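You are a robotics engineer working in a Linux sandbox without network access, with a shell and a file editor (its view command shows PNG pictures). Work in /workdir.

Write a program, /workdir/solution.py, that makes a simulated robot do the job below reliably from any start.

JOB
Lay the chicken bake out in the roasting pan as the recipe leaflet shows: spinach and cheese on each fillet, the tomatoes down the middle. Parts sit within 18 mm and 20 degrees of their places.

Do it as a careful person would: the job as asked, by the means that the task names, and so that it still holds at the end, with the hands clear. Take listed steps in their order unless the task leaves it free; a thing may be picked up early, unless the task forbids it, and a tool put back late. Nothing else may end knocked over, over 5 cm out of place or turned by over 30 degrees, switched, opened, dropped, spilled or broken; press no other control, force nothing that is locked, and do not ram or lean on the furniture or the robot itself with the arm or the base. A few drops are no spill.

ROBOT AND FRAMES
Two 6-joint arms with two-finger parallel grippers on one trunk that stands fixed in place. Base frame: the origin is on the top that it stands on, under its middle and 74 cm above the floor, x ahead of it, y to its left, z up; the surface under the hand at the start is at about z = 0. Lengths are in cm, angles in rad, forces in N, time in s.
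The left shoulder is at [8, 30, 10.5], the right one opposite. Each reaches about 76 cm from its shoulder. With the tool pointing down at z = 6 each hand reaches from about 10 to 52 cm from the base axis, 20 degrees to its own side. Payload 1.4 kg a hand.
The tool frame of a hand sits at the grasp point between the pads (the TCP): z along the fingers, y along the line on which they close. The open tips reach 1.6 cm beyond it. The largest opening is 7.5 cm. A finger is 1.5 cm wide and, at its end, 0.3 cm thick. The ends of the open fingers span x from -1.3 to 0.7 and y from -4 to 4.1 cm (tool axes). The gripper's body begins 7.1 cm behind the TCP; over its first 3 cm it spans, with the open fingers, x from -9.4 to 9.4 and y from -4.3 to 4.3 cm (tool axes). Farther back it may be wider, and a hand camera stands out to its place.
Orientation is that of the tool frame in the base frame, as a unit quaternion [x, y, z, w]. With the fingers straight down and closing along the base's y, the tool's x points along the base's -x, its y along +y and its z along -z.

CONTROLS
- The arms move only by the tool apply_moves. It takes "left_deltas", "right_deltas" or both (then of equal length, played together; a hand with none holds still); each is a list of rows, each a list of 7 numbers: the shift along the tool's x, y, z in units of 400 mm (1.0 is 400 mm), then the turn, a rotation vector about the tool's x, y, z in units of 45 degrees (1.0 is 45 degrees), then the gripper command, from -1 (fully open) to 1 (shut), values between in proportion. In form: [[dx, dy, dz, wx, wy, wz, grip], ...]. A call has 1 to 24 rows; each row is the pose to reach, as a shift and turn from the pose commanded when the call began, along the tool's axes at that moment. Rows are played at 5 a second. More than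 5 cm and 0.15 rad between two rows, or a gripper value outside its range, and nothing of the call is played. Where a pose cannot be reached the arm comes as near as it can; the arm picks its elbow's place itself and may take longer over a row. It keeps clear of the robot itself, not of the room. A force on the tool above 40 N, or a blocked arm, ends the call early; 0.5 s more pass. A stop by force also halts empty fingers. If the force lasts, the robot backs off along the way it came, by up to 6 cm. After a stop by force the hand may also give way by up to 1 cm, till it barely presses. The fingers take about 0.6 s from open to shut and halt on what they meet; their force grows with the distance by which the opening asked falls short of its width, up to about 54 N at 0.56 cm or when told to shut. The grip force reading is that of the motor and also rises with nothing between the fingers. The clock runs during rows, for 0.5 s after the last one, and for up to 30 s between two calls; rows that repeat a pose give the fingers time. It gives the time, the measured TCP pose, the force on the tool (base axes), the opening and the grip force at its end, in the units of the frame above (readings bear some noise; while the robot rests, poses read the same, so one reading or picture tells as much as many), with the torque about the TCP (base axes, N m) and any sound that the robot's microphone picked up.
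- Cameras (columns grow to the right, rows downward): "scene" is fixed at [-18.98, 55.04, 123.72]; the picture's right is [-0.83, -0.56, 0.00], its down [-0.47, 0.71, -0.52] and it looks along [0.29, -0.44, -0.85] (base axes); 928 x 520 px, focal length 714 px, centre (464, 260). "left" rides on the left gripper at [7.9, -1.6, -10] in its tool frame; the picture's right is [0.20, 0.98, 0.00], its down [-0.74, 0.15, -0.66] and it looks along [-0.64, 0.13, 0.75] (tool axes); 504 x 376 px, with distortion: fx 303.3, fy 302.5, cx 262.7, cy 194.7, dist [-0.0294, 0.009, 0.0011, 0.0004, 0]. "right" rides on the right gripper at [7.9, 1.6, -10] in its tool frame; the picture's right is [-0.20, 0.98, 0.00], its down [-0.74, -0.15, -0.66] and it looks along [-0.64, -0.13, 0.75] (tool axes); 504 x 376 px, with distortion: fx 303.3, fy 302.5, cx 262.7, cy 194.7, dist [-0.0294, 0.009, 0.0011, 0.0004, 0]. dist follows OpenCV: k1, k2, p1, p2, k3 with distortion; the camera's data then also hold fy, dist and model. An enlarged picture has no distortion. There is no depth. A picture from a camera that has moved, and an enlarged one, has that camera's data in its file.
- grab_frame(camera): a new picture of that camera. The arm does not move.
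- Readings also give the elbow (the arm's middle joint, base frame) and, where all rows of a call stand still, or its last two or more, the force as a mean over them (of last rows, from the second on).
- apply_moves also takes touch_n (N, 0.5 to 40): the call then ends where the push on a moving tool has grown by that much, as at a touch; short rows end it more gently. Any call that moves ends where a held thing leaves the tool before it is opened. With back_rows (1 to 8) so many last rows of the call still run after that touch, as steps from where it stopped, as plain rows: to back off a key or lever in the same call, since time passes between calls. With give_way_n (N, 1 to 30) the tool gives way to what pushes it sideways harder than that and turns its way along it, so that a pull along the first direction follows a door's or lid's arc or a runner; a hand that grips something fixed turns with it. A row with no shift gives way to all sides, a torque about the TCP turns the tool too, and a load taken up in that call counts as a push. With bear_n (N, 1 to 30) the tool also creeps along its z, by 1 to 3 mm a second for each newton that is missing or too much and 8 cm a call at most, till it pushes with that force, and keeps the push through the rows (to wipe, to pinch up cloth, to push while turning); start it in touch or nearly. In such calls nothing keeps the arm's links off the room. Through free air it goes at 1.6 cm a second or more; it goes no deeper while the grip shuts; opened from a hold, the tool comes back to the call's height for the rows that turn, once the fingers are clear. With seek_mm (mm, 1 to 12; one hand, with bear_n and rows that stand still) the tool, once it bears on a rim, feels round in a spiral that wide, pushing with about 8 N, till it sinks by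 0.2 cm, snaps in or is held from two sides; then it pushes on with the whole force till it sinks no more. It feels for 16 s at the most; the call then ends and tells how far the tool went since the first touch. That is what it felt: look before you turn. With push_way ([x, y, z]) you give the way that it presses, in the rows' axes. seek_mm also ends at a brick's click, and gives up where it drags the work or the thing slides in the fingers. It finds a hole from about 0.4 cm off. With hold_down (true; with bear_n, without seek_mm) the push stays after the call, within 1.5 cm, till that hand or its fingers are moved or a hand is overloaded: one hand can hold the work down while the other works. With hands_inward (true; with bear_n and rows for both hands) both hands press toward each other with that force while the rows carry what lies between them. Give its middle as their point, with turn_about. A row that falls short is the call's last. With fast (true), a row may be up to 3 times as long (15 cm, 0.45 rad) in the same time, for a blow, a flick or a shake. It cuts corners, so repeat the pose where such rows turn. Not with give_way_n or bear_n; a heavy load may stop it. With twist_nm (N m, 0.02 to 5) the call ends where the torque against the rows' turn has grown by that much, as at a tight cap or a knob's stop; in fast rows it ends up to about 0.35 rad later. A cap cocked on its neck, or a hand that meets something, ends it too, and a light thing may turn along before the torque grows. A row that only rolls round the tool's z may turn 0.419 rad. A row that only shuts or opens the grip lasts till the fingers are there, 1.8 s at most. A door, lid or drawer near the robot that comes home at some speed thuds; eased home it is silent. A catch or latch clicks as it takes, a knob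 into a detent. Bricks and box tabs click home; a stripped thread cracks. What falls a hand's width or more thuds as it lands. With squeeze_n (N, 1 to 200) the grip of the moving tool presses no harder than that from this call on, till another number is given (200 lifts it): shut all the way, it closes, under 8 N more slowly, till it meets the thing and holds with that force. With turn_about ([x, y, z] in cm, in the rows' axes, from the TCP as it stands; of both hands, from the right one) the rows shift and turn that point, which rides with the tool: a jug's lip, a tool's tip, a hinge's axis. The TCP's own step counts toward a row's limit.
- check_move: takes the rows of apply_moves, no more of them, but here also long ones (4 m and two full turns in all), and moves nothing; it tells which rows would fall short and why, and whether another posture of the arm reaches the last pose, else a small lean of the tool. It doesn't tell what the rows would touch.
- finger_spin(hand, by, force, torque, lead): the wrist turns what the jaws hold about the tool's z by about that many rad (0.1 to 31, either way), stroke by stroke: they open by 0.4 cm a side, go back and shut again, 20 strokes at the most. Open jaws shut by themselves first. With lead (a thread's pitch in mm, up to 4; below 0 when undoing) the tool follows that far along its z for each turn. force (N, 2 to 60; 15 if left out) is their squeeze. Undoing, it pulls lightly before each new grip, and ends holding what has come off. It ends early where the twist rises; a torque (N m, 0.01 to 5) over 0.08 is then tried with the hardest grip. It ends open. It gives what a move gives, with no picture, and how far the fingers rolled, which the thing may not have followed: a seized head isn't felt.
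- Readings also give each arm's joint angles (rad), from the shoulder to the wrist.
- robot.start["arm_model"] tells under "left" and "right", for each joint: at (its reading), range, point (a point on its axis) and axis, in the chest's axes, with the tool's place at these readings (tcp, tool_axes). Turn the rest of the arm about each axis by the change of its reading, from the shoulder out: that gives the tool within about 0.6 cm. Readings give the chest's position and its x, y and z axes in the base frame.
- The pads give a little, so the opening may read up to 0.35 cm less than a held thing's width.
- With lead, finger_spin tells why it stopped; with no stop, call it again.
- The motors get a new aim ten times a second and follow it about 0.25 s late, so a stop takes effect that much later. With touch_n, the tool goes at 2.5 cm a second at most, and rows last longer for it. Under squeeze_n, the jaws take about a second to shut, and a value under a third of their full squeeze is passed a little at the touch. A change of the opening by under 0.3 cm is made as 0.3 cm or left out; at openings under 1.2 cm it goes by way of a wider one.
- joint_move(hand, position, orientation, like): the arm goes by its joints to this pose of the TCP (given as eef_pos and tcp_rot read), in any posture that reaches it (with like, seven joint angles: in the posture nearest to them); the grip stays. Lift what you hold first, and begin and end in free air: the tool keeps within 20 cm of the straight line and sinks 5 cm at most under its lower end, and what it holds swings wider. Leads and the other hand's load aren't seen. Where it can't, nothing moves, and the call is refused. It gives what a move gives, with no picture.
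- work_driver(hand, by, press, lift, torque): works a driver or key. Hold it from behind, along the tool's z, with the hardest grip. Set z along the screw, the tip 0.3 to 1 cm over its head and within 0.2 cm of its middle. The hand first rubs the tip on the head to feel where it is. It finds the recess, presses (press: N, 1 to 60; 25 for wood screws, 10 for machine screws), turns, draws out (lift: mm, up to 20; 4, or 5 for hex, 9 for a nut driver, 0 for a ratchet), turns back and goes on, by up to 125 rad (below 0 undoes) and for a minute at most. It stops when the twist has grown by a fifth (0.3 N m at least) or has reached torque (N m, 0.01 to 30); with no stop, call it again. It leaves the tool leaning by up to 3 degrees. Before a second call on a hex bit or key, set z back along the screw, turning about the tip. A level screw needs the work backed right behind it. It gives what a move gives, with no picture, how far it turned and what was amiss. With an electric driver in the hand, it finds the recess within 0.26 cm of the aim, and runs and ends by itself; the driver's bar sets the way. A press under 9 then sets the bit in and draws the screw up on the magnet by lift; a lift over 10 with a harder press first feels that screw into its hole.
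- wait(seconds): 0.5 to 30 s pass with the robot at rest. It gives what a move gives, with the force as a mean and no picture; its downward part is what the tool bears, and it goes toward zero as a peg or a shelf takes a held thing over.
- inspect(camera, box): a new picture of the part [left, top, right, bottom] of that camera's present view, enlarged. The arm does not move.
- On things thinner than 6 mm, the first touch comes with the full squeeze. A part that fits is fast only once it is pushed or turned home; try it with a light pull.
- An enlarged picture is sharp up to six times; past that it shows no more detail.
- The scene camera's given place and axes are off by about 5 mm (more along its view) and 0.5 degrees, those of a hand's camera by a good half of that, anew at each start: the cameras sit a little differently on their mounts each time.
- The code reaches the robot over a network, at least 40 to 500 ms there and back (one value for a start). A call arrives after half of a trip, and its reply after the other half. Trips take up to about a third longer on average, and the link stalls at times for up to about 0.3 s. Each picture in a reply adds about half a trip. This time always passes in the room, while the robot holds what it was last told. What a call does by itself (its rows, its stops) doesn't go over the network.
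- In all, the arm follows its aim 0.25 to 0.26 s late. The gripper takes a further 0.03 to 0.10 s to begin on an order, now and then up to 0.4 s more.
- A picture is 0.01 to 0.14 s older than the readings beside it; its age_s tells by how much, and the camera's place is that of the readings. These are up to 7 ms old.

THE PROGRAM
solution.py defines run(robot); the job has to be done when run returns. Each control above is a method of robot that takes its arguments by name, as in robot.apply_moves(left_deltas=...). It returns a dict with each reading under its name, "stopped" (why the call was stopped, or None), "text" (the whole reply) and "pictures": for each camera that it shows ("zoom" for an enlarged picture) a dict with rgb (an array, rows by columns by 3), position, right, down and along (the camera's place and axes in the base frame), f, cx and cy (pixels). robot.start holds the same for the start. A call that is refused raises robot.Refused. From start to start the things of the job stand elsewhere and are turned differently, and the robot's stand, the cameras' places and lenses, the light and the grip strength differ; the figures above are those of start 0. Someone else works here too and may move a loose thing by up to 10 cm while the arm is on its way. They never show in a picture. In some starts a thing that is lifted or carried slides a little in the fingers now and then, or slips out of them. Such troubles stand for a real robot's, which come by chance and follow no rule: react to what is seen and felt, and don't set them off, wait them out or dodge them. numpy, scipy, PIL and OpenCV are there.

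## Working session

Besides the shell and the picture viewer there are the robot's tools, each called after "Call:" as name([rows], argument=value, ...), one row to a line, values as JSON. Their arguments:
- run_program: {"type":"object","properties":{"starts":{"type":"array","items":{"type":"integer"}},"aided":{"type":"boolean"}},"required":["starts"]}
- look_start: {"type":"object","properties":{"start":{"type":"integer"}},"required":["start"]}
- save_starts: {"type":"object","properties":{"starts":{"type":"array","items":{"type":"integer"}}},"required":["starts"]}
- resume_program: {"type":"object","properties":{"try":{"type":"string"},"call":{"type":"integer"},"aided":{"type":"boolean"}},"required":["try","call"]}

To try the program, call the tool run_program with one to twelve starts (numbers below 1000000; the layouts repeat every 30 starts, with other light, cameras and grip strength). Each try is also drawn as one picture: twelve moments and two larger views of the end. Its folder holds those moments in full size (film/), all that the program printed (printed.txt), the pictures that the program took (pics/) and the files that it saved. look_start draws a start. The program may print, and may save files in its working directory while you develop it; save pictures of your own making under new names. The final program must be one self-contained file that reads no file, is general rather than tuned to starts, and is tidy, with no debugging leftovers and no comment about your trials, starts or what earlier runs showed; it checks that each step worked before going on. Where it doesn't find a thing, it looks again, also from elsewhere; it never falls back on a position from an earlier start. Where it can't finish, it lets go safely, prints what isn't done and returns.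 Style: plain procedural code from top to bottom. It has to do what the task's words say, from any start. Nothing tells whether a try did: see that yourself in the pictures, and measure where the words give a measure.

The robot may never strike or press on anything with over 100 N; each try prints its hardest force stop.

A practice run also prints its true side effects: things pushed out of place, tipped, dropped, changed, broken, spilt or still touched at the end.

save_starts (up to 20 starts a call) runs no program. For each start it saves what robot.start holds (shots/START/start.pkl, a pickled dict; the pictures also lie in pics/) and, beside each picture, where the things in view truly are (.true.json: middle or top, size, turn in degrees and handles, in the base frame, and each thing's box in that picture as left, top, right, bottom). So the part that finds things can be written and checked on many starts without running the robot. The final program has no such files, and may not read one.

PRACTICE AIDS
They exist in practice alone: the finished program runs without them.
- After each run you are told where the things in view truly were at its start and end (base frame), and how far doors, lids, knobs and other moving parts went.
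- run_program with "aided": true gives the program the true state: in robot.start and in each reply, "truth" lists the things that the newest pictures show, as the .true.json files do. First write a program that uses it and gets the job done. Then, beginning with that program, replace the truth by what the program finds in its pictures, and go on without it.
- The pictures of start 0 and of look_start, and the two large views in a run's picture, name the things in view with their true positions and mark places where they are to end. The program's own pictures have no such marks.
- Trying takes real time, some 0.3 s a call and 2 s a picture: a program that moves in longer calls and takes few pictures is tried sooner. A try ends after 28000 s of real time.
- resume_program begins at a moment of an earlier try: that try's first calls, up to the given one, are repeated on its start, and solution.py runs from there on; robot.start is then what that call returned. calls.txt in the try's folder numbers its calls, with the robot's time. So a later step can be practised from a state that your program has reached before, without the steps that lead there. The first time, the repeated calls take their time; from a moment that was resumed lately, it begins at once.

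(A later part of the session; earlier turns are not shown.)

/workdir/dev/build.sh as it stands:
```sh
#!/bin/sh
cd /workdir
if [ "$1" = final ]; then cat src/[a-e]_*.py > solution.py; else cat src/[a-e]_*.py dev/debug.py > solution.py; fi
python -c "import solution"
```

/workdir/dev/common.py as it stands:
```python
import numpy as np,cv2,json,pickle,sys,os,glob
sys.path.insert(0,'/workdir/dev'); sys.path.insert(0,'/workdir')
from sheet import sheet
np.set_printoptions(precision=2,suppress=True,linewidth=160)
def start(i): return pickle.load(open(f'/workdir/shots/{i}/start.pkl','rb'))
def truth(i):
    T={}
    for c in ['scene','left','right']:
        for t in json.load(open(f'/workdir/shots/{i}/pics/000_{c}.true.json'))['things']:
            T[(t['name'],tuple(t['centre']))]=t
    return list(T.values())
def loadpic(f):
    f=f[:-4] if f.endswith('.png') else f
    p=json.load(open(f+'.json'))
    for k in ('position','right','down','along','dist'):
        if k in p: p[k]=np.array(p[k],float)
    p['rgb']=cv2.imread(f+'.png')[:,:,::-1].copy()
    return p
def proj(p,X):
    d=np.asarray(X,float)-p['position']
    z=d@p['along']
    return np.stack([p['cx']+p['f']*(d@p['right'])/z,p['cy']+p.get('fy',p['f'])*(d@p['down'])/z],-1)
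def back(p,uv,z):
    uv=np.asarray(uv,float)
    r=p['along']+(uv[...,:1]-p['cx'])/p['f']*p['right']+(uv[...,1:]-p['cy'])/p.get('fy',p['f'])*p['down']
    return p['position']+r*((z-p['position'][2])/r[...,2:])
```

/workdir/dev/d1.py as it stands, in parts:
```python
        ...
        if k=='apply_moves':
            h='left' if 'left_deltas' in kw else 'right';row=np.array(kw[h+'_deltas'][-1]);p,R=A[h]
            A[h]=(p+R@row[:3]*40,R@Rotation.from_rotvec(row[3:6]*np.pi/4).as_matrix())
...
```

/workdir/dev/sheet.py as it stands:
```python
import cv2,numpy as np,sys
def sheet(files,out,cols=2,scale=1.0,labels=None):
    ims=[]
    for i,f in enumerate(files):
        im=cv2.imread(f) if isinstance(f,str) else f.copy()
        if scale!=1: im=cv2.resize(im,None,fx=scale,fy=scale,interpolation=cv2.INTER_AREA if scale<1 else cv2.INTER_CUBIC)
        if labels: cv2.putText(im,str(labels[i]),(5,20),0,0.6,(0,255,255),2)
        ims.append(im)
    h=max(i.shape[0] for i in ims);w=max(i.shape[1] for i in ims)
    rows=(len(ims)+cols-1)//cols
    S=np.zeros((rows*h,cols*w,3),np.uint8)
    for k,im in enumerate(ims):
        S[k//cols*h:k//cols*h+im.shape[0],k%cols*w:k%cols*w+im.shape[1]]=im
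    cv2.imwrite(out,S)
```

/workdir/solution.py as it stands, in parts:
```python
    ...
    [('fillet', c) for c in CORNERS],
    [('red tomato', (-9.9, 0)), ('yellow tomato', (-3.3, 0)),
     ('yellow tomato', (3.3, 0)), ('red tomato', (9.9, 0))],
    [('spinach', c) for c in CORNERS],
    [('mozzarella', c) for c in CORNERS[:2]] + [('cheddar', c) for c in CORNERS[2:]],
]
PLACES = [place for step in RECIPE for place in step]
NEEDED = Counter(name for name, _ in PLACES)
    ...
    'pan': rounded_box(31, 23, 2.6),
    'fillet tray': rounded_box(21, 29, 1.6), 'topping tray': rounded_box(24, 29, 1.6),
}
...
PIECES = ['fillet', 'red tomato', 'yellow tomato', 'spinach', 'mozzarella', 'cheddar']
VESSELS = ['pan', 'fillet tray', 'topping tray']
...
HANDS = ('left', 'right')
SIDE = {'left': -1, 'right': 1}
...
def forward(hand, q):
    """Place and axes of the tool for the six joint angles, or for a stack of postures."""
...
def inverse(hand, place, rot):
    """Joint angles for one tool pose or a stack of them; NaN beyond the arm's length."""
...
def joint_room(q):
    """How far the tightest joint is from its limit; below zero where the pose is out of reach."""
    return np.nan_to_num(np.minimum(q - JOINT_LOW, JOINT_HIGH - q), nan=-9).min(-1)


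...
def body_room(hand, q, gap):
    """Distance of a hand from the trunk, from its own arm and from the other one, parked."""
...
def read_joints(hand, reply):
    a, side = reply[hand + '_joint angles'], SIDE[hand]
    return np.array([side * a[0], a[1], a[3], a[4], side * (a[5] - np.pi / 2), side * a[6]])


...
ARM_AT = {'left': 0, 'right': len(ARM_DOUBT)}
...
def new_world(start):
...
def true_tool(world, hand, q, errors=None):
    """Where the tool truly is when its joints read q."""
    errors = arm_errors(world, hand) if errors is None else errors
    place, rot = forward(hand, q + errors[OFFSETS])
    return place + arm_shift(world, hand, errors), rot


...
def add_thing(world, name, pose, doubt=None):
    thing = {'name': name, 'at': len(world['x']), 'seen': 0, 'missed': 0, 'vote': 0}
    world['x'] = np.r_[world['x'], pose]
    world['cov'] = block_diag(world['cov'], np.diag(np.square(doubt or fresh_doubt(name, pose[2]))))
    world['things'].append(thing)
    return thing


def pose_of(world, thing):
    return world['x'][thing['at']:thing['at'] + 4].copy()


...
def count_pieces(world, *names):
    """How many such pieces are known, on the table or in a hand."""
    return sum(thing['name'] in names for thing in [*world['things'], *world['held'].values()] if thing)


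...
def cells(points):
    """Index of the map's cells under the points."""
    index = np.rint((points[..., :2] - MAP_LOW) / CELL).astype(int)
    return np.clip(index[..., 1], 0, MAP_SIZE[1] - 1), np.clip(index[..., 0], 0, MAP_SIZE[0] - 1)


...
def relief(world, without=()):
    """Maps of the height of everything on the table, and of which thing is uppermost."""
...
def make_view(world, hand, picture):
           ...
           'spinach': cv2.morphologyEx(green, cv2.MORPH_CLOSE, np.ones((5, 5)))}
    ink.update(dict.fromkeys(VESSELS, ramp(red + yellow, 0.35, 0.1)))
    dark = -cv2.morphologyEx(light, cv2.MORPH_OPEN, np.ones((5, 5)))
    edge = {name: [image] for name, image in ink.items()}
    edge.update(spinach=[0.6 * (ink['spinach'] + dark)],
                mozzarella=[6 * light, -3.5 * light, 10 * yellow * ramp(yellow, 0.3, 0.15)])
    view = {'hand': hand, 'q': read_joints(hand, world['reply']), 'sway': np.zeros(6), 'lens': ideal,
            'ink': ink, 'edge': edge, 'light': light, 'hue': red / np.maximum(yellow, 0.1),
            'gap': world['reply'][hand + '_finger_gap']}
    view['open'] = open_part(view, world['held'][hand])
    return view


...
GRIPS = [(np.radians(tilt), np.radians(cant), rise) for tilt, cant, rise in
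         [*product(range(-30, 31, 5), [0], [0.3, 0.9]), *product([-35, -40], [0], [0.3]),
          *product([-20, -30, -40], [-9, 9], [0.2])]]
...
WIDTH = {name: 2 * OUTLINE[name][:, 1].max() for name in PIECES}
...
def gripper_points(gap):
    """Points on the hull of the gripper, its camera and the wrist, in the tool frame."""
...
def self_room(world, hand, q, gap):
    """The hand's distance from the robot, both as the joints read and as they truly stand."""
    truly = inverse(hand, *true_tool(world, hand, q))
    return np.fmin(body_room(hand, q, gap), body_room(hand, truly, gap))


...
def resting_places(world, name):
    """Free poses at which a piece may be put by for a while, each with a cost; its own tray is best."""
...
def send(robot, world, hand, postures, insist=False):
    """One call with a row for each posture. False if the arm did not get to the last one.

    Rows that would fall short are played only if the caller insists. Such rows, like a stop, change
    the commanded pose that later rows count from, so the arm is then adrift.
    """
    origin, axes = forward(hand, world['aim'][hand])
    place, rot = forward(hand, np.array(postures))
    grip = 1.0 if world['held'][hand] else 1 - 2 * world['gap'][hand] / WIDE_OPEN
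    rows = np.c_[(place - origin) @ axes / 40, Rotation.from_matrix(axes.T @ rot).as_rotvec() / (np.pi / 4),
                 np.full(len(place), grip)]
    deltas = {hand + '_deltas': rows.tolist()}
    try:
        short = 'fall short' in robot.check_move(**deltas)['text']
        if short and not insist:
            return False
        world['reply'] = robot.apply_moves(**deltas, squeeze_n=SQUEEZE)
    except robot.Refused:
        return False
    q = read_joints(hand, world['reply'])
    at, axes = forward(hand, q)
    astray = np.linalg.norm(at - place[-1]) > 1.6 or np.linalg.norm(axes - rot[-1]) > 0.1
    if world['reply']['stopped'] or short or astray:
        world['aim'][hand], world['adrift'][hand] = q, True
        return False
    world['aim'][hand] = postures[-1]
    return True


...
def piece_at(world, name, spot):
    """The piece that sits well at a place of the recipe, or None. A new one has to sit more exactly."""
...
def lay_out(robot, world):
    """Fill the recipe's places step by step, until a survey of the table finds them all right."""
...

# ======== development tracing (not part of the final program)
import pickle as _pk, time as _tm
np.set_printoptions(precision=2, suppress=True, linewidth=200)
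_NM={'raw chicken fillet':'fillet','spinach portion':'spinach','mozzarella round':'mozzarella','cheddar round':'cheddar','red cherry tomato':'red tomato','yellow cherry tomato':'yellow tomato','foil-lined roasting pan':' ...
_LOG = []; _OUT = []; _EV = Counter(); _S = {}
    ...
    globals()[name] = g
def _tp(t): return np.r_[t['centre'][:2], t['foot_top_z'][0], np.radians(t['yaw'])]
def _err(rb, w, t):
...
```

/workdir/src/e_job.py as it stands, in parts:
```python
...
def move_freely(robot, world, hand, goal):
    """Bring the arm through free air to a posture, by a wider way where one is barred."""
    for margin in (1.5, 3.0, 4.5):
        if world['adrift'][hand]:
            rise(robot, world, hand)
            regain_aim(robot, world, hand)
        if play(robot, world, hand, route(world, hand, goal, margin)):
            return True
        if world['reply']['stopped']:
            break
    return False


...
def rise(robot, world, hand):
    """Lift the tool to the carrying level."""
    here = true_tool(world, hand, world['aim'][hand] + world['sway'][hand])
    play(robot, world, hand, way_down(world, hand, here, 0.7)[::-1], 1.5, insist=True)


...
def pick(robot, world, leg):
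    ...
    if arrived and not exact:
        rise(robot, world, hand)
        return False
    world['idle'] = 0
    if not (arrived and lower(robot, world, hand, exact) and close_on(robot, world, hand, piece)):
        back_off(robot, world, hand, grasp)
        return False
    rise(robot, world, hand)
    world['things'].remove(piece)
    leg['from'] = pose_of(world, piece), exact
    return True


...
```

```bash
cd /workdir/dev && cat > fake.py <<'E'
from common import *
import time
exec(open('/workdir/solution.py').read().split('# ======== development')[0])
NM={'raw chicken fillet':'fillet','spinach portion':'spinach','mozzarella round':'mozzarella','cheddar round':'cheddar','red cherry tomato':'red tomato','yellow cherry tomato':'yellow tomato','foil-lined roasting pan':'pan','steel tray':'topping tray','white tray':'fillet tray'}
RED={14:(12,-37),9:(9.7,-17.1),7:None,10:(16,-37)}
class Fake:
    class Refused(Exception): pass
    def __init__(s,st,rng):
        s.start=st;s.q={h:read_joints(h,st) for h in HANDS};s.gap=dict.fromkeys(HANDS,7.5);s.n=0;s.short=0;s.minself=9;s.rng=rng;s.bias=rng.normal()*.4;s.t=0;s.bad=[]
    def rep(s):
        r={'stopped':None,'text':'','time_s':s.t}
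        for h in HANDS:
            q=s.q[h];d=SIDE[h];r[h+'_joint angles']=[d*q[0],q[1],0,q[2],q[3],d*q[4]+np.pi/2,d*q[5]];r[h+'_finger_gap']=s.gap[h]
        return r
    def rows(s,kw):
        h='left' if 'left_deltas' in kw else 'right';r=np.array(kw[h+'_deltas']);p,R=forward(h,s.q[h])
        P=p+r[:,:3]*40@R.T;Q=R@Rotation.from_rotvec(r[:,3:6]*np.pi/4).as_matrix()
        assert len(r)<=24 and np.isfinite(r).all()
        assert np.linalg.norm(np.diff(np.vstack([p,P]),axis=0),axis=1).max()<5
        return h,inverse(h,P,Q),r[-1,6]
    def check_move(s,**kw):
        h,q,g=s.rows(kw);bad=(body_room(h,q,s.gap[h])+s.bias<0).any() or (joint_room(q)<-.01).any();s.short+=bad
        return {'text':'would fall short' if bad else 'ok'}
    def apply_moves(s,squeeze_n=0,**kw):
        h,q,g=s.rows(kw);s.n+=1;s.t+=len(q)/5+.8;w=s.w
        s.gap[h]=WIDTH[w['held'][h]['name']]-.15 if w['held'][h] else (1-g)/2*7.5
        m=self_room(w,h,q,s.gap[h]).min();s.minself=min(s.minself,m)
        ht=relief(w)[0];P,R=true_tool(w,h,q);pts=gripper_points(s.gap[h])@np.swapaxes(R,1,2)+P[:,None]
        if w['held'][h]: pass
        pen=(ht[cells(pts)]-pts[...,2]).max()
        if pen>0.15: s.bad.append((s.n,h,round(float(pen),1),pts.reshape(-1,3)[(ht[cells(pts)]-pts[...,2]).argmax()].round()))
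        s.q[h]=q[-1];return s.rep()
    def wait(s,seconds): s.t+=seconds;return s.rep()
    def joint_move(s,hand,position,orientation,like):
        s.q[hand]=inverse(hand,np.array(position),Rotation.from_quat(orientation).as_matrix());return s.rep()
def take_view(robot,world,hand): return {'hand':hand}
def calibrate_mount(*a): pass
def observe_near(world,view):
    for t in world['things']: t['seen']=1
    return True
def observe_table(w,views):
    if w['things']: return
    T=truth(LAY);P={}
    for t in T:
        n=NM[t['name']];p=np.r_[t['centre'][:2],t['foot_top_z'][0],np.radians(t['yaw'])*(n in VESSELS+['fillet'])];add_thing(w,n,p);P.setdefault(n,[]).append(p)
    sp=np.array(P['spinach']);f=np.array(P['fillet'])
    if 'topping tray' not in P: add_thing(w,'topping tray',[sp[:,0].max()-10.05,np.median(sp[:,1])-7.2,0,-np.pi/2])
    add_thing(w,'fillet tray',[*f[:,:2].mean(0),0,-np.pi/2])
    w['leaflet']=np.array([52.,3,0,0])
    for n in PIECES:
        while count_pieces(w,n)<NEEDED[n]:
            if n=='red tomato' and RED.get(LAY): add_thing(w,n,[*RED[LAY],0,0]);continue
            R=[p for p,c in resting_places(w,n) if c==0];add_thing(w,n,R[rng.integers(len(R))])
_pick=pick
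def pick(rb,w,leg):
    p=pose_of(w,leg['piece']);r=_pick(rb,w,leg);g=GRIPS[leg['way'][1]]
    L.append('%s%s%s'%(leg['piece']['name'][0],'' if leg['place'] else '*','' if r else '!')+('[%s t%.0f c%.0f]'%(leg['hand'][0],*np.degrees(g[:2])) if p[2]<.2 else ''));return r
for a in sys.argv[1:]:
    LAY=int(a)%30;rng=np.random.default_rng(int(a));st=start(LAY);rb=Fake(st,rng);w=rb.w=new_world(st);L=[];t=time.time()
    for h in HANDS: w['x'][ARM_AT[h]:ARM_AT[h]+6]=rng.normal(size=6)*np.radians([1,1,1,4,2,2])
    lay_out(rb,w)
    print(a,'undone',[p for p in PLACES if not piece_at(w,*p)],''.join(L),'moves',rb.n,'t',round(rb.t),'short',rb.short,'self %.1f bias %.1f pitch %.0f'%(rb.minself,rb.bias,np.degrees(w['x'][ARM_AT['right']+3])),'bad',rb.bad[:4],'cpu',round(time.time()-t),flush=True)
E
(timeout 560 python fake.py 19 2 4 > f1.txt 2>&1 &  timeout 560 python fake.py 11 14 9 > f2.txt 2>&1; wait); cat f1.txt f2.txt
```

```text
19 undone [] fff*ff*fryyrssssmmcc[r t-30 c0] moves 368 t 909 short 0 self 1.2 bias -0.1 pitch -3 bad [(49, 'left', 1.9, array([42., 35.,  1.])), (50, 'left', 1.7, array([42., 35.,  1.])), (64, 'left', 1.9, array([26., 33.,  1.])), (65, 'left', 1.7, array([26., 33.,  1.]))] cpu 35
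2 undone [] fff*ffryyrssssmmcc[r t-40 c0] moves 352 t 875 short 0 self 1.1 bias 0.1 pitch 4 bad [(49, 'left', 1.9, array([27., 33.,  1.])), (50, 'left', 1.6, array([27., 33.,  1.])), (64, 'left', 1.3, array([39., 40.,  1.])), (65, 'left', 1.1, array([39., 40.,  2.]))] cpu 51
4 undone [] ffffryyrssssm*mmc[l t-5 c0]c moves 363 t 934 short 0 self 1.4 bias -0.3 pitch 1 bad [(49, 'left', 1.9, array([26., 46.,  1.])), (50, 'left', 1.7, array([26., 46.,  1.])), (64, 'left', 1.3, array([39., 50.,  1.])), (65, 'left', 1.1, array([39., 49.,  2.]))] cpu 48
11 undone [] ffffryyrssssmmcc[r t-25 c0] moves 331 t 809 short 0 self 1.2 bias 0.0 pitch 6 bad [(49, 'left', 1.9, array([40., 35.,  1.])), (50, 'left', 1.7, array([40., 35.,  1.])), (64, 'left', 1.9, array([22., 27.,  1.])), (65, 'left', 1.7, array([22., 27.,  1.]))] cpu 32
14 undone [] fff*ff*fryyr[r t-20 c0]ssssmmcc moves 375 t 941 short 0 self -0.3 bias 0.3 pitch 11 bad [(49, 'left', 1.9, array([30., 40.,  1.])), (50, 'left', 1.6, array([30., 40.,  1.])), (64, 'left', 1.9, array([42., 36.,  1.])), (65, 'left', 1.6, array([42., 36.,  1.]))] cpu 48
9 undone [] ffffryy*yr[r t-20 c0]ssssmmc[l t0 c0]c moves 363 t 927 short 0 self 0.8 bias -0.3 pitch -8 bad [(49, 'left', 1.9, array([45., 50.,  1.])), (50, 'left', 1.7, array([45., 50.,  1.])), (64, 'left', 1.9, array([30., 56.,  1.])), (65, 'left', 1.7, array([30., 56.,  1.]))] cpu 54
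```

```bash
cd /workdir && python - <<'E'
def sub(f,a,b):
    s=open(f).read(); assert s.count(a)==1,(f,a,s.count(a)); open(f,'w').write(s.replace(a,b))
E='src/e_job.py'
sub(E,"""    rise(robot, world, hand)
    world['things'].remove(piece)
    leg['from'] = pose_of(world, piece), exact
""","""    world['things'].remove(piece)
    leg['from'] = pose_of(world, piece), exact
    rise(robot, world, hand)
""")
sub('dev/fake.py',"        if w['held'][h]: pass\n","        if w['held'][h] and len(q)==8 and abs(q-q[0]).max()<1e-6: ht=ht*0\n")
E
dev/build.sh; cd dev; (timeout 560 python fake.py 0 1 3 5 6 7 8 > f1.txt 2>&1 &  timeout 560 python fake.py 10 12 13 15 16 17 18 > f2.txt 2>&1; wait); cat f1.txt f2.txt | cut -c1-300
```

```text
0 undone [] ffff*fryyrssssmmcc moves 351 t 865 short 0 self 2.3 bias 0.1 pitch -2 bad [] cpu 43
1 undone [] fff*ff*fryyrssssmmcc[r t-10 c0] moves 379 t 962 short 0 self 1.8 bias 0.1 pitch 0 bad [] cpu 41
3 undone [] ffff*fryyrssssmmcc moves 353 t 871 short 0 self 2.1 bias 0.8 pitch 1 bad [] cpu 43
5 undone [] fff*ff*fryyrssssmmcc[r t-15 c0] moves 379 t 956 short 0 self 1.6 bias -0.3 pitch 1 bad [] cpu 40
6 undone [] ffffryyrssssmmcc[r t0 c0] moves 336 t 841 short 0 self 2.4 bias 0.4 pitch 1 bad [] cpu 43
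7 undone [] ffffryyr[r t-15 c0]ssssmmcc moves 337 t 846 short 0 self 1.6 bias 0.0 pitch 2 bad [] cpu 40
8 undone [] ffffryyrssssmmc[l t-5 c0]c moves 342 t 870 short 0 self 2.6 bias -0.7 pitch 3 bad [] cpu 41
10 undone [] fff*ffryy[r t15 c0]r[r t-5 c0]ssssmmcc[r t-10 c0] moves 357 t 895 short 0 self 1.5 bias -0.4 pitch -3 bad [] cpu 43
12 undone [] ffffryyrssssmmcc[r t-15 c0] moves 344 t 879 short 0 self 1.8 bias -0.0 pitch -0 bad [] cpu 37
13 undone [] fff*ff*fryyrssssmmcc moves 366 t 899 short 0 self 3.1 bias 0.7 pitch 2 bad [] cpu 47
15 undone [] ffffryyrssssmmc[l t0 c0]c moves 346 t 883 short 0 self 2.4 bias -0.6 pitch 3 bad [] cpu 36
16 undone [] ffff*fryyrssssmmcc[r t-5 c0] moves 363 t 926 short 0 self 2.3 bias -0.2 pitch 1 bad [] cpu 44
17 undone [] ffffryyrssssmmc[l t5 c0]c moves 339 t 850 short 0 self 0.9 bias 0.4 pitch -9 bad [] cpu 39
18 undone [] ffffryyr[r t0 c0]ssssmmcc[r t-10 c0] moves 340 t 860 short 0 self 1.5 bias -0.2 pitch -4 bad [] cpu 42
```

```bash
cd /workdir && cp -r src src_v4 && (for i in $(seq 1 60); do sleep 60; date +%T; free -m | sed -n 2p; ps aux --sort=-%cpu | head -3 | cut -c1-150; done > /tmp/mem.txt 2>&1 &)
```

```text
(no output)
```

Call:
run_program(starts=[2,4,9,11,14,19], aided=true)

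```text
start 2: the program ran to its end; ended at 1596 s after 1305 calls; force stops 0; side effects: none; picture: runs/016_start2/film.png
truly, at the start (base frame, cm): foil-lined roasting pan middle [28.9, 1.6, 2.0], turned -7.0 degrees; raw chicken fillet middle [40.9, 38.1, 1.5], turned 27.0 degrees; spinach portion middle [47.3, -20.3, 1.2], turned -90.0 degrees; mozzarella round middle [47.2, -28.7, 1.2], turned -52.0 degrees; red cherry tomato middle [32.6, -33.0, 1.7], turned -179.0 degrees; raw chicken fillet middle [40.6, 29.4, 1.5], turned -161.0 degrees; spinach portion middle [40.6, -20.3, 1.2], turned -40.0 degrees; cheddar round middle [33.9, -27.7, 1.2], turned -90.0 degrees; yellow cherry tomato middle [49.9, -37.5, 1.7], turned 149.0 degrees; raw chicken fillet middle [25.2, 34.6, 1.5], turned 19.0 degrees; spinach portion middle [33.9, -20.3, 1.2], turned 10.0 degrees; cheddar round middle [13.4, -37.1, 0.8], turned -103.0 degrees; yellow cherry tomato middle [44.1, -35.8, 1.7], turned 139.0 degrees; raw chicken fillet middle [27.5, 25.9, 1.5], turned -169.0 degrees; spinach portion middle [25.4, -21.4, 1.2], turned -70.0 degrees; mozzarella round middle [40.6, -27.7, 1.2], turned -90.0 degrees
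truly, at the end (base frame, cm): foil-lined roasting pan middle [28.9, 1.6, 2.0], turned -7.0 degrees; raw chicken fillet middle [34.7, -4.6, 1.5], turned -6.0 degrees; spinach portion middle [35.9, 6.5, 3.4], turned -67.0 degrees; mozzarella round middle [35.1, -4.0, 5.0], turned -20.0 degrees; red cherry tomato middle [38.7, 0.5, 1.7], turned -148.0 degrees; raw chicken fillet middle [21.8, -3.3, 1.5], turned -8.0 degrees; spinach portion middle [34.7, -4.4, 3.4], turned -9.0 degrees; cheddar round middle [35.3, 6.5, 5.0], turned 62.0 degrees; yellow cherry tomato middle [32.2, 1.3, 1.7], turned -139.0 degrees; raw chicken fillet middle [23.1, 7.8, 1.5], turned -6.0 degrees; spinach portion middle [23.0, 8.0, 3.4], turned 58.0 degrees; cheddar round middle [21.7, -3.2, 5.0], turned -92.0 degrees; yellow cherry tomato middle [25.7, 2.2, 1.7], turned -94.0 degrees; raw chicken fillet middle [36.0, 6.4, 1.5], turned -7.0 degrees; spinach portion middle [21.7, -3.2, 3.4], turned -14.0 degrees; mozzarella round middle [23.1, 8.2, 5.0], turned -9.0 degrees
The chicken bake is laid out.
VERDICT ['red tomato unlisted'] worst 0.8 cm 1 deg {'survey': 3, 'leg': 19, 'relay': 2, 'nopick': 1, 'gone': 1} fz 5 cpu 159

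start 4: the program ran to its end; ended at 1483 s after 1152 calls; force stops 1, the hardest at 40 N; side effects: none; picture: runs/016_start4/film.png
truly, at the start (base frame, cm): foil-lined roasting pan middle [36.8, 13.9, 2.0], turned -86.0 degrees; raw chicken fillet middle [39.5, 52.1, 1.5], turned 10.0 degrees; spinach portion middle [47.3, -10.3, 1.2], turned -90.0 degrees; mozzarella round middle [47.3, -17.7, 1.2], turned -90.0 degrees; red cherry tomato middle [33.9, -24.7, 1.7], turned -90.0 degrees; raw chicken fillet middle [41.7, 43.4, 1.5], turned -162.0 degrees; spinach portion middle [40.6, -10.3, 1.2], turned -40.0 degrees; cheddar round middle [33.7, -19.7, 1.2], turned -1.0 degrees; yellow cherry tomato middle [47.3, -24.7, 1.7], turned -90.0 degrees; raw chicken fillet middle [26.3, 48.8, 1.5], turned 18.0 degrees; spinach portion middle [33.9, -10.3, 1.2], turned 10.0 degrees; cheddar round middle [13.6, -17.7, 0.8], turned -172.0 degrees; yellow cherry tomato middle [40.6, -24.7, 1.7], turned -90.0 degrees; raw chicken fillet middle [28.5, 40.0, 1.5], turned -170.0 degrees; spinach portion middle [27.2, -10.3, 1.2], turned 60.0 degrees; mozzarella round middle [40.6, -17.7, 1.2], turned -90.0 degrees
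truly, at the end (base frame, cm): foil-lined roasting pan middle [36.8, 13.9, 2.0], turned -86.0 degrees; raw chicken fillet middle [31.9, 7.1, 1.5], turned -86.0 degrees; spinach portion middle [30.9, 20.4, 3.4], turned -50.0 degrees; mozzarella round middle [31.8, 7.3, 5.0], turned 23.0 degrees; red cherry tomato middle [36.1, 23.9, 1.7], turned 21.0 degrees; raw chicken fillet middle [30.7, 20.0, 1.5], turned -86.0 degrees; spinach portion middle [42.8, 7.9, 3.4], turned -143.0 degrees; cheddar round middle [30.6, 20.1, 5.0], turned 167.0 degrees; yellow cherry tomato middle [37.0, 10.9, 1.7], turned 78.0 degrees; raw chicken fillet middle [41.9, 21.0, 1.5], turned -83.0 degrees; spinach portion middle [31.8, 7.5, 3.4], turned 33.0 degrees; cheddar round middle [42.5, 7.7, 5.0], turned 49.0 degrees; yellow cherry tomato middle [36.5, 17.6, 1.7], turned 79.0 degrees; raw chicken fillet middle [42.8, 8.1, 1.5], turned -87.0 degrees; spinach portion middle [41.8, 20.8, 3.4], turned 30.0 degrees; mozzarella round middle [41.6, 20.6, 5.0], turned -60.0 degrees
The chicken bake is laid out.
VERDICT OK worst 0.5 cm 3 deg {'survey': 2, 'leg': 17, 'relay': 1, 'stop': 1, 'baulk': 1, 'adrift': 1} fz 6 cpu 135

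start 9: the program ran to its end; ended at 1601 s after 1229 calls; force stops 0; side effects: none; picture: runs/016_start9/film.png
truly, at the start (base frame, cm): foil-lined roasting pan middle [35.2, 24.1, 2.0], turned -89.0 degrees; raw chicken fillet middle [44.1, 56.5, 1.5], turned -4.0 degrees; spinach portion middle [47.3, -0.3, 1.2], turned -90.0 degrees; mozzarella round middle [47.1, -9.9, 1.2], turned -123.0 degrees; red cherry tomato middle [33.9, -14.7, 1.7], turned -90.0 degrees; raw chicken fillet middle [44.1, 47.5, 1.5], turned -176.0 degrees; spinach portion middle [40.6, -0.3, 1.2], turned -40.0 degrees; cheddar round middle [33.9, -7.7, 1.2], turned -90.0 degrees; yellow cherry tomato middle [46.0, -17.9, 1.7], turned 134.0 degrees; raw chicken fillet middle [31.9, 57.5, 1.5], turned 124.0 degrees; spinach portion middle [33.9, -0.3, 1.2], turned 10.0 degrees; cheddar round middle [11.8, -5.1, 0.8], turned 69.0 degrees; yellow cherry tomato middle [40.6, -14.7, 1.7], turned -90.0 degrees; raw chicken fillet middle [30.5, 47.5, 1.5], turned 176.0 degrees; spinach portion middle [25.6, -0.9, 1.2], turned 81.0 degrees; mozzarella round middle [40.6, -7.7, 1.2], turned -90.0 degrees
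truly, at the end (base frame, cm): foil-lined roasting pan middle [35.2, 24.1, 2.0], turned -89.0 degrees; raw chicken fillet middle [29.5, 30.2, 1.5], turned -89.0 degrees; spinach portion middle [29.7, 30.5, 3.4], turned 63.0 degrees; mozzarella round middle [29.5, 17.5, 5.0], turned -124.0 degrees; red cherry tomato middle [35.0, 34.1, 1.7], turned -163.0 degrees; raw chicken fillet middle [40.2, 30.6, 1.5], turned -91.0 degrees; spinach portion middle [40.9, 17.9, 3.4], turned -94.0 degrees; cheddar round middle [29.5, 30.4, 5.0], turned -123.0 degrees; yellow cherry tomato middle [35.6, 20.7, 1.7], turned -106.0 degrees; raw chicken fillet middle [29.6, 17.7, 1.5], turned -88.0 degrees; spinach portion middle [40.0, 30.6, 3.4], turned 57.0 degrees; cheddar round middle [40.8, 17.8, 5.0], turned 111.0 degrees; yellow cherry tomato middle [34.7, 27.5, 1.7], turned -42.0 degrees; raw chicken fillet middle [40.6, 17.9, 1.5], turned -90.0 degrees; spinach portion middle [29.5, 17.7, 3.4], turned 56.0 degrees; mozzarella round middle [40.4, 30.6, 5.0], turned -154.0 degrees
The chicken bake is laid out.
VERDICT ['red tomato unlisted'] worst 0.6 cm 2 deg {'survey': 3, 'leg': 17, 'nopick': 1, 'gone': 1} fz 9 cpu 148

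start 11: the program ran to its end; ended at 1353 s after 1209 calls; force stops 0; side effects: none; picture: runs/016_start11/film.png
truly, at the start (base frame, cm): foil-lined roasting pan middle [35.3, 1.9, 2.0], turned -91.0 degrees; raw chicken fillet middle [41.1, 37.2, 1.5], turned -11.0 degrees; spinach portion middle [47.3, -20.3, 1.2], turned -90.0 degrees; mozzarella round middle [47.3, -27.7, 1.2], turned -90.0 degrees; red cherry tomato middle [33.9, -34.7, 1.7], turned -90.0 degrees; raw chicken fillet middle [38.9, 27.9, 1.5], turned -61.0 degrees; spinach portion middle [40.6, -20.3, 1.2], turned -40.0 degrees; cheddar round middle [32.5, -26.6, 1.2], turned -6.0 degrees; yellow cherry tomato middle [47.3, -34.7, 1.7], turned -90.0 degrees; raw chicken fillet middle [27.7, 39.0, 1.5], turned -3.0 degrees; spinach portion middle [33.9, -20.3, 1.2], turned 10.0 degrees; cheddar round middle [15.1, -28.7, 0.8], turned -158.0 degrees; yellow cherry tomato middle [40.6, -34.7, 1.7], turned -90.0 degrees; raw chicken fillet middle [24.0, 28.7, 1.5], turned -41.0 degrees; spinach portion middle [27.2, -20.3, 1.2], turned 60.0 degrees; mozzarella round middle [40.6, -27.7, 1.2], turned -90.0 degrees
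truly, at the end (base frame, cm): foil-lined roasting pan middle [35.3, 1.9, 2.0], turned -91.0 degrees; raw chicken fillet middle [41.0, 8.1, 1.5], turned -90.0 degrees; spinach portion middle [30.1, 8.3, 3.4], turned -122.0 degrees; mozzarella round middle [30.1, -4.4, 5.0], turned -42.0 degrees; red cherry tomato middle [35.2, -7.9, 1.7], turned -50.0 degrees; raw chicken fillet middle [29.7, -4.5, 1.5], turned -90.0 degrees; spinach portion middle [40.7, -4.6, 3.4], turned -24.0 degrees; cheddar round middle [40.8, -4.6, 5.0], turned -37.0 degrees; yellow cherry tomato middle [35.1, 5.4, 1.7], turned 69.0 degrees; raw chicken fillet middle [40.6, -4.4, 1.5], turned -91.0 degrees; spinach portion middle [30.0, -4.7, 3.4], turned 43.0 degrees; cheddar round middle [29.9, 8.4, 5.0], turned -157.0 degrees; yellow cherry tomato middle [35.3, -1.3, 1.7], turned -82.0 degrees; raw chicken fillet middle [29.7, 8.4, 1.5], turned -91.0 degrees; spinach portion middle [40.9, 8.1, 3.4], turned -35.0 degrees; mozzarella round middle [40.7, 8.1, 5.0], turned -162.0 degrees
The chicken bake is laid out.
VERDICT ['red tomato unlisted'] worst 0.4 cm 1 deg {'survey': 3, 'leg': 17, 'nopick': 1, 'gone': 1} fz 5 cpu 152

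start 14: the program ran to its end; ended at 1608 s after 1317 calls; force stops 0; side effects: none; picture: runs/016_start14/film.png
truly, at the start (base frame, cm): foil-lined roasting pan middle [36.4, 3.2, 2.0], turned -90.0 degrees; raw chicken fillet middle [42.9, 38.5, 1.5], turned -1.0 degrees; spinach portion middle [47.3, -20.3, 1.2], turned -90.0 degrees; mozzarella round middle [47.3, -27.7, 1.2], turned -90.0 degrees; red cherry tomato middle [33.9, -34.7, 1.7], turned -90.0 degrees; raw chicken fillet middle [43.4, 29.5, 1.5], turned -173.0 degrees; spinach portion middle [40.6, -20.3, 1.2], turned -40.0 degrees; cheddar round middle [33.9, -27.7, 1.2], turned -90.0 degrees; yellow cherry tomato middle [47.3, -34.7, 1.7], turned -90.0 degrees; raw chicken fillet middle [29.3, 37.8, 1.5], turned 7.0 degrees; spinach portion middle [33.9, -20.3, 1.2], turned 10.0 degrees; cheddar round middle [27.2, -27.7, 1.2], turned -90.0 degrees; yellow cherry tomato middle [40.6, -34.7, 1.7], turned -90.0 degrees; raw chicken fillet middle [27.9, 28.6, 1.5], turned -166.0 degrees; spinach portion middle [27.2, -20.3, 1.2], turned 60.0 degrees; mozzarella round middle [40.1, -29.1, 1.2], turned -131.0 degrees
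truly, at the end (base frame, cm): foil-lined roasting pan middle [36.4, 3.2, 2.0], turned -90.0 degrees; raw chicken fillet middle [30.9, -3.7, 1.5], turned -90.0 degrees; spinach portion middle [31.0, 9.6, 3.4], turned -89.0 degrees; mozzarella round middle [30.7, -3.6, 5.0], turned -50.0 degrees; red cherry tomato middle [36.4, 13.1, 1.7], turned 94.0 degrees; raw chicken fillet middle [31.2, 9.5, 1.5], turned -91.0 degrees; spinach portion middle [41.9, -3.5, 3.4], turned -95.0 degrees; cheddar round middle [30.9, 9.4, 5.0], turned -146.0 degrees; yellow cherry tomato middle [36.4, -0.2, 1.7], turned -74.0 degrees; raw chicken fillet middle [41.9, 9.5, 1.5], turned -90.0 degrees; spinach portion middle [30.7, -3.7, 3.4], turned 34.0 degrees; cheddar round middle [41.9, -3.7, 5.0], turned -130.0 degrees; yellow cherry tomato middle [36.4, 6.6, 1.7], turned 70.0 degrees; raw chicken fillet middle [41.9, -3.4, 1.5], turned -91.0 degrees; spinach portion middle [42.0, 9.3, 3.4], turned -44.0 degrees; mozzarella round middle [41.9, 9.2, 5.0], turned 153.0 degrees
The chicken bake is laid out.
VERDICT ['red tomato unlisted'] worst 0.5 cm 1 deg {'survey': 3, 'leg': 19, 'relay': 2, 'nodesc': 1, 'nopick': 1, 'baulk': 1, 'stop': 1, 'gone': 2, 'new': 2, 'adrift': 1} fz 19 cpu 163

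start 19: the program ran to its end; ended at 1665 s after 1183 calls; force stops 0; side effects: none; picture: runs/016_start19/film.png
truly, at the start (base frame, cm): foil-lined roasting pan middle [36.0, 2.3, 2.0], turned -87.0 degrees; raw chicken fillet middle [41.1, 37.6, 1.5], turned 0.0 degrees; spinach portion middle [47.2, -20.9, 1.2], turned -90.0 degrees; mozzarella round middle [47.2, -28.3, 1.2], turned -90.0 degrees; red cherry tomato middle [33.8, -35.3, 1.7], turned -90.0 degrees; raw chicken fillet middle [41.7, 28.6, 1.5], turned -172.0 degrees; spinach portion middle [40.5, -20.9, 1.2], turned -40.0 degrees; cheddar round middle [34.1, -29.8, 1.2], turned 26.0 degrees; yellow cherry tomato middle [48.1, -37.3, 1.7], turned 166.0 degrees; raw chicken fillet middle [25.3, 35.6, 1.5], turned -5.0 degrees; spinach portion middle [33.8, -20.9, 1.2], turned 10.0 degrees; cheddar round middle [14.2, -33.7, 0.8], turned 108.0 degrees; yellow cherry tomato middle [43.2, -36.1, 1.7], turned -108.0 degrees; raw chicken fillet middle [28.2, 27.7, 1.5], turned -180.0 degrees; spinach portion middle [26.4, -23.5, 1.2], turned -109.0 degrees; mozzarella round middle [40.5, -28.3, 1.2], turned -90.0 degrees
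truly, at the end (base frame, cm): foil-lined roasting pan middle [36.0, 2.3, 2.0], turned -87.0 degrees; raw chicken fillet middle [41.0, 9.2, 1.5], turned -85.0 degrees; spinach portion middle [41.6, -3.5, 3.4], turned -2.0 degrees; mozzarella round middle [31.3, -4.2, 5.0], turned -50.0 degrees; red cherry tomato middle [36.6, -7.4, 1.7], turned -18.0 degrees; raw chicken fillet middle [41.7, -3.8, 1.5], turned -87.0 degrees; spinach portion middle [29.9, 8.7, 3.4], turned 80.0 degrees; cheddar round middle [41.6, -3.3, 5.0], turned 130.0 degrees; yellow cherry tomato middle [36.2, -0.9, 1.7], turned -122.0 degrees; raw chicken fillet middle [30.9, -4.5, 1.5], turned -86.0 degrees; spinach portion middle [31.4, -4.2, 3.4], turned 30.0 degrees; cheddar round middle [30.0, 8.7, 5.0], turned -38.0 degrees; yellow cherry tomato middle [35.7, 5.8, 1.7], turned 93.0 degrees; raw chicken fillet middle [30.0, 8.2, 1.5], turned -87.0 degrees; spinach portion middle [41.0, 9.1, 3.4], turned 34.0 degrees; mozzarella round middle [41.1, 9.3, 5.0], turned 54.0 degrees
The chicken bake is laid out.
VERDICT ['red tomato unlisted'] worst 0.6 cm 2 deg {'survey': 2, 'leg': 18, 'relay': 2} fz 6 cpu 132
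```

```bash
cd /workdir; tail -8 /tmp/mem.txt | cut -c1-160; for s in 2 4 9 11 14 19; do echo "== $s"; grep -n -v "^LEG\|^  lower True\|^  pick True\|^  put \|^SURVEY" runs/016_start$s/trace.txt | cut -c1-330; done
```

```text
USER       PID %CPU %MEM    VSZ   RSS TTY      STAT START   TIME COMMAND
root      4828  0.5  0.0      0     0 ?        I    05:03   0:13 [kdamond.0]
root         1  0.4  0.3  65500 13700 ?        S<Ll 00:12   1:31 /process_api --firecracker-init --addr 0.0.0.0:2024 --max-ws-buffer-size 32768 --bloc
05:47:39
Mem:            3984         296        3762          13          99        3687
USER       PID %CPU %MEM    VSZ   RSS TTY      STAT START   TIME COMMAND
root      4828  0.5  0.0      0     0 ?        I    05:03   0:13 [kdamond.0]
root         1  0.4  0.3  65500 13700 ?        S<Ll 00:12   1:31 /process_api --firecracker-init --addr 0.0.0.0:2024 --max-ws-buffer-size 32768 --bloc
== 2
48:  LOOK call 585 gone [('red tomato', array([ 32.63, -33.13,   0.38,   0.  ]), '[-7. -1. -0.]')] new [] stale True []
49:  pick False gap 7.49 seen 0 err [-7. -1. -0.]
97:VERDICT ['red tomato unlisted'] worst 0.8 cm 1 deg {'survey': 3, 'leg': 19, 'relay': 2, 'nopick': 1, 'gone': 1} fz 5 cpu 159
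== 4
35:  !! call 471 apply_moves stopped in row 7 (right hand): the force on the tool passed its limit at 40 N (the readings are from after the stop); the commanded pose is now the measured one ['stopped in row 7 (right hand): the force on the tool passed its limit at 40 N (the readings are from after the stop); the commanded pose i
36:  BAULK call 474 right [36.84 17.13  2.63] self 22.1
37:  ADRIFT call 478 right
91:VERDICT OK worst 0.5 cm 3 deg {'survey': 2, 'leg': 17, 'relay': 1, 'stop': 1, 'baulk': 1, 'adrift': 1} fz 6 cpu 135
== 9
18:  LOOK call 306 gone [('fillet', array([44.12, 56.62,  0.41, -0.08]), '[8.6 4.5 0. ] -1')] new [] stale True []
19:  pick False gap 7.06 seen 0 err [8.6 4.5 0. ] -1
87:VERDICT ['red tomato unlisted'] worst 0.6 cm 2 deg {'survey': 3, 'leg': 17, 'nopick': 1, 'gone': 1} fz 9 cpu 148
== 11
8:  LOOK call 213 gone [('fillet', array([27.69, 38.94,  0.42, -0.06]), '[-6.9  2.8  0. ] 0')] new [] stale True []
9:  pick False gap 7.06 seen 0 err [-6.9  2.8  0. ] 0
87:VERDICT ['red tomato unlisted'] worst 0.4 cm 1 deg {'survey': 3, 'leg': 17, 'nopick': 1, 'gone': 1} fz 5 cpu 152
== 14
10:  lower False calls 4 miss [-0.24  0.34  0.83] aim dz -1.19 force [-3.1, 1.4, 18.8] gap 4.8 q [-1.01  0.75  1.21  1.14 -0.02  0.57] self 16.5
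11:  BAULK call 231 left [30.94 -3.18  2.3 ] self 16.3
12:  !! call 233 apply_moves stopped in row 6 (left hand): the held thing left the tool; the commanded pose is now the measured one ['stopped in row 6 (left hand): the held thing left the tool; the commanded pose is now the measured one']
13:  LOOK call 237 gone [] new [('fillet', array([30.97, -3.63,  0.43,  4.7 ]), '[0.1 0.1 0. ] -1')] stale False []
16:  ADRIFT call 239 left
20:  LOOK call 285 gone [('fillet', array([34.04,  6.77,  0.4 ,  2.35]), '[ 2.  -2.1  0. ] 3')] new [('fillet', array([32.22,  8.84,  0.41,  2.3 ]), '[ 0.2 -0.1  0. ] 1')] stale False []
63:  LOOK call 690 gone [('yellow tomato', array([ 47.29, -34.68,   0.38,  -0.  ]), '[ 10.9 -34.5  -0. ]')] new [] stale True []
64:  pick False gap 7.5 seen 1 err [ 0. -0. -0.]
102:VERDICT ['red tomato unlisted'] worst 0.5 cm 1 deg {'survey': 3, 'leg': 19, 'relay': 2, 'nodesc': 1, 'nopick': 1, 'baulk': 1, 'stop': 1, 'gone': 2, 'new': 2, 'adrift': 1} fz 19 cpu 163
== 19
93:VERDICT ['red tomato unlisted'] worst 0.6 cm 2 deg {'survey': 2, 'leg': 18, 'relay': 2} fz 6 cpu 132
```

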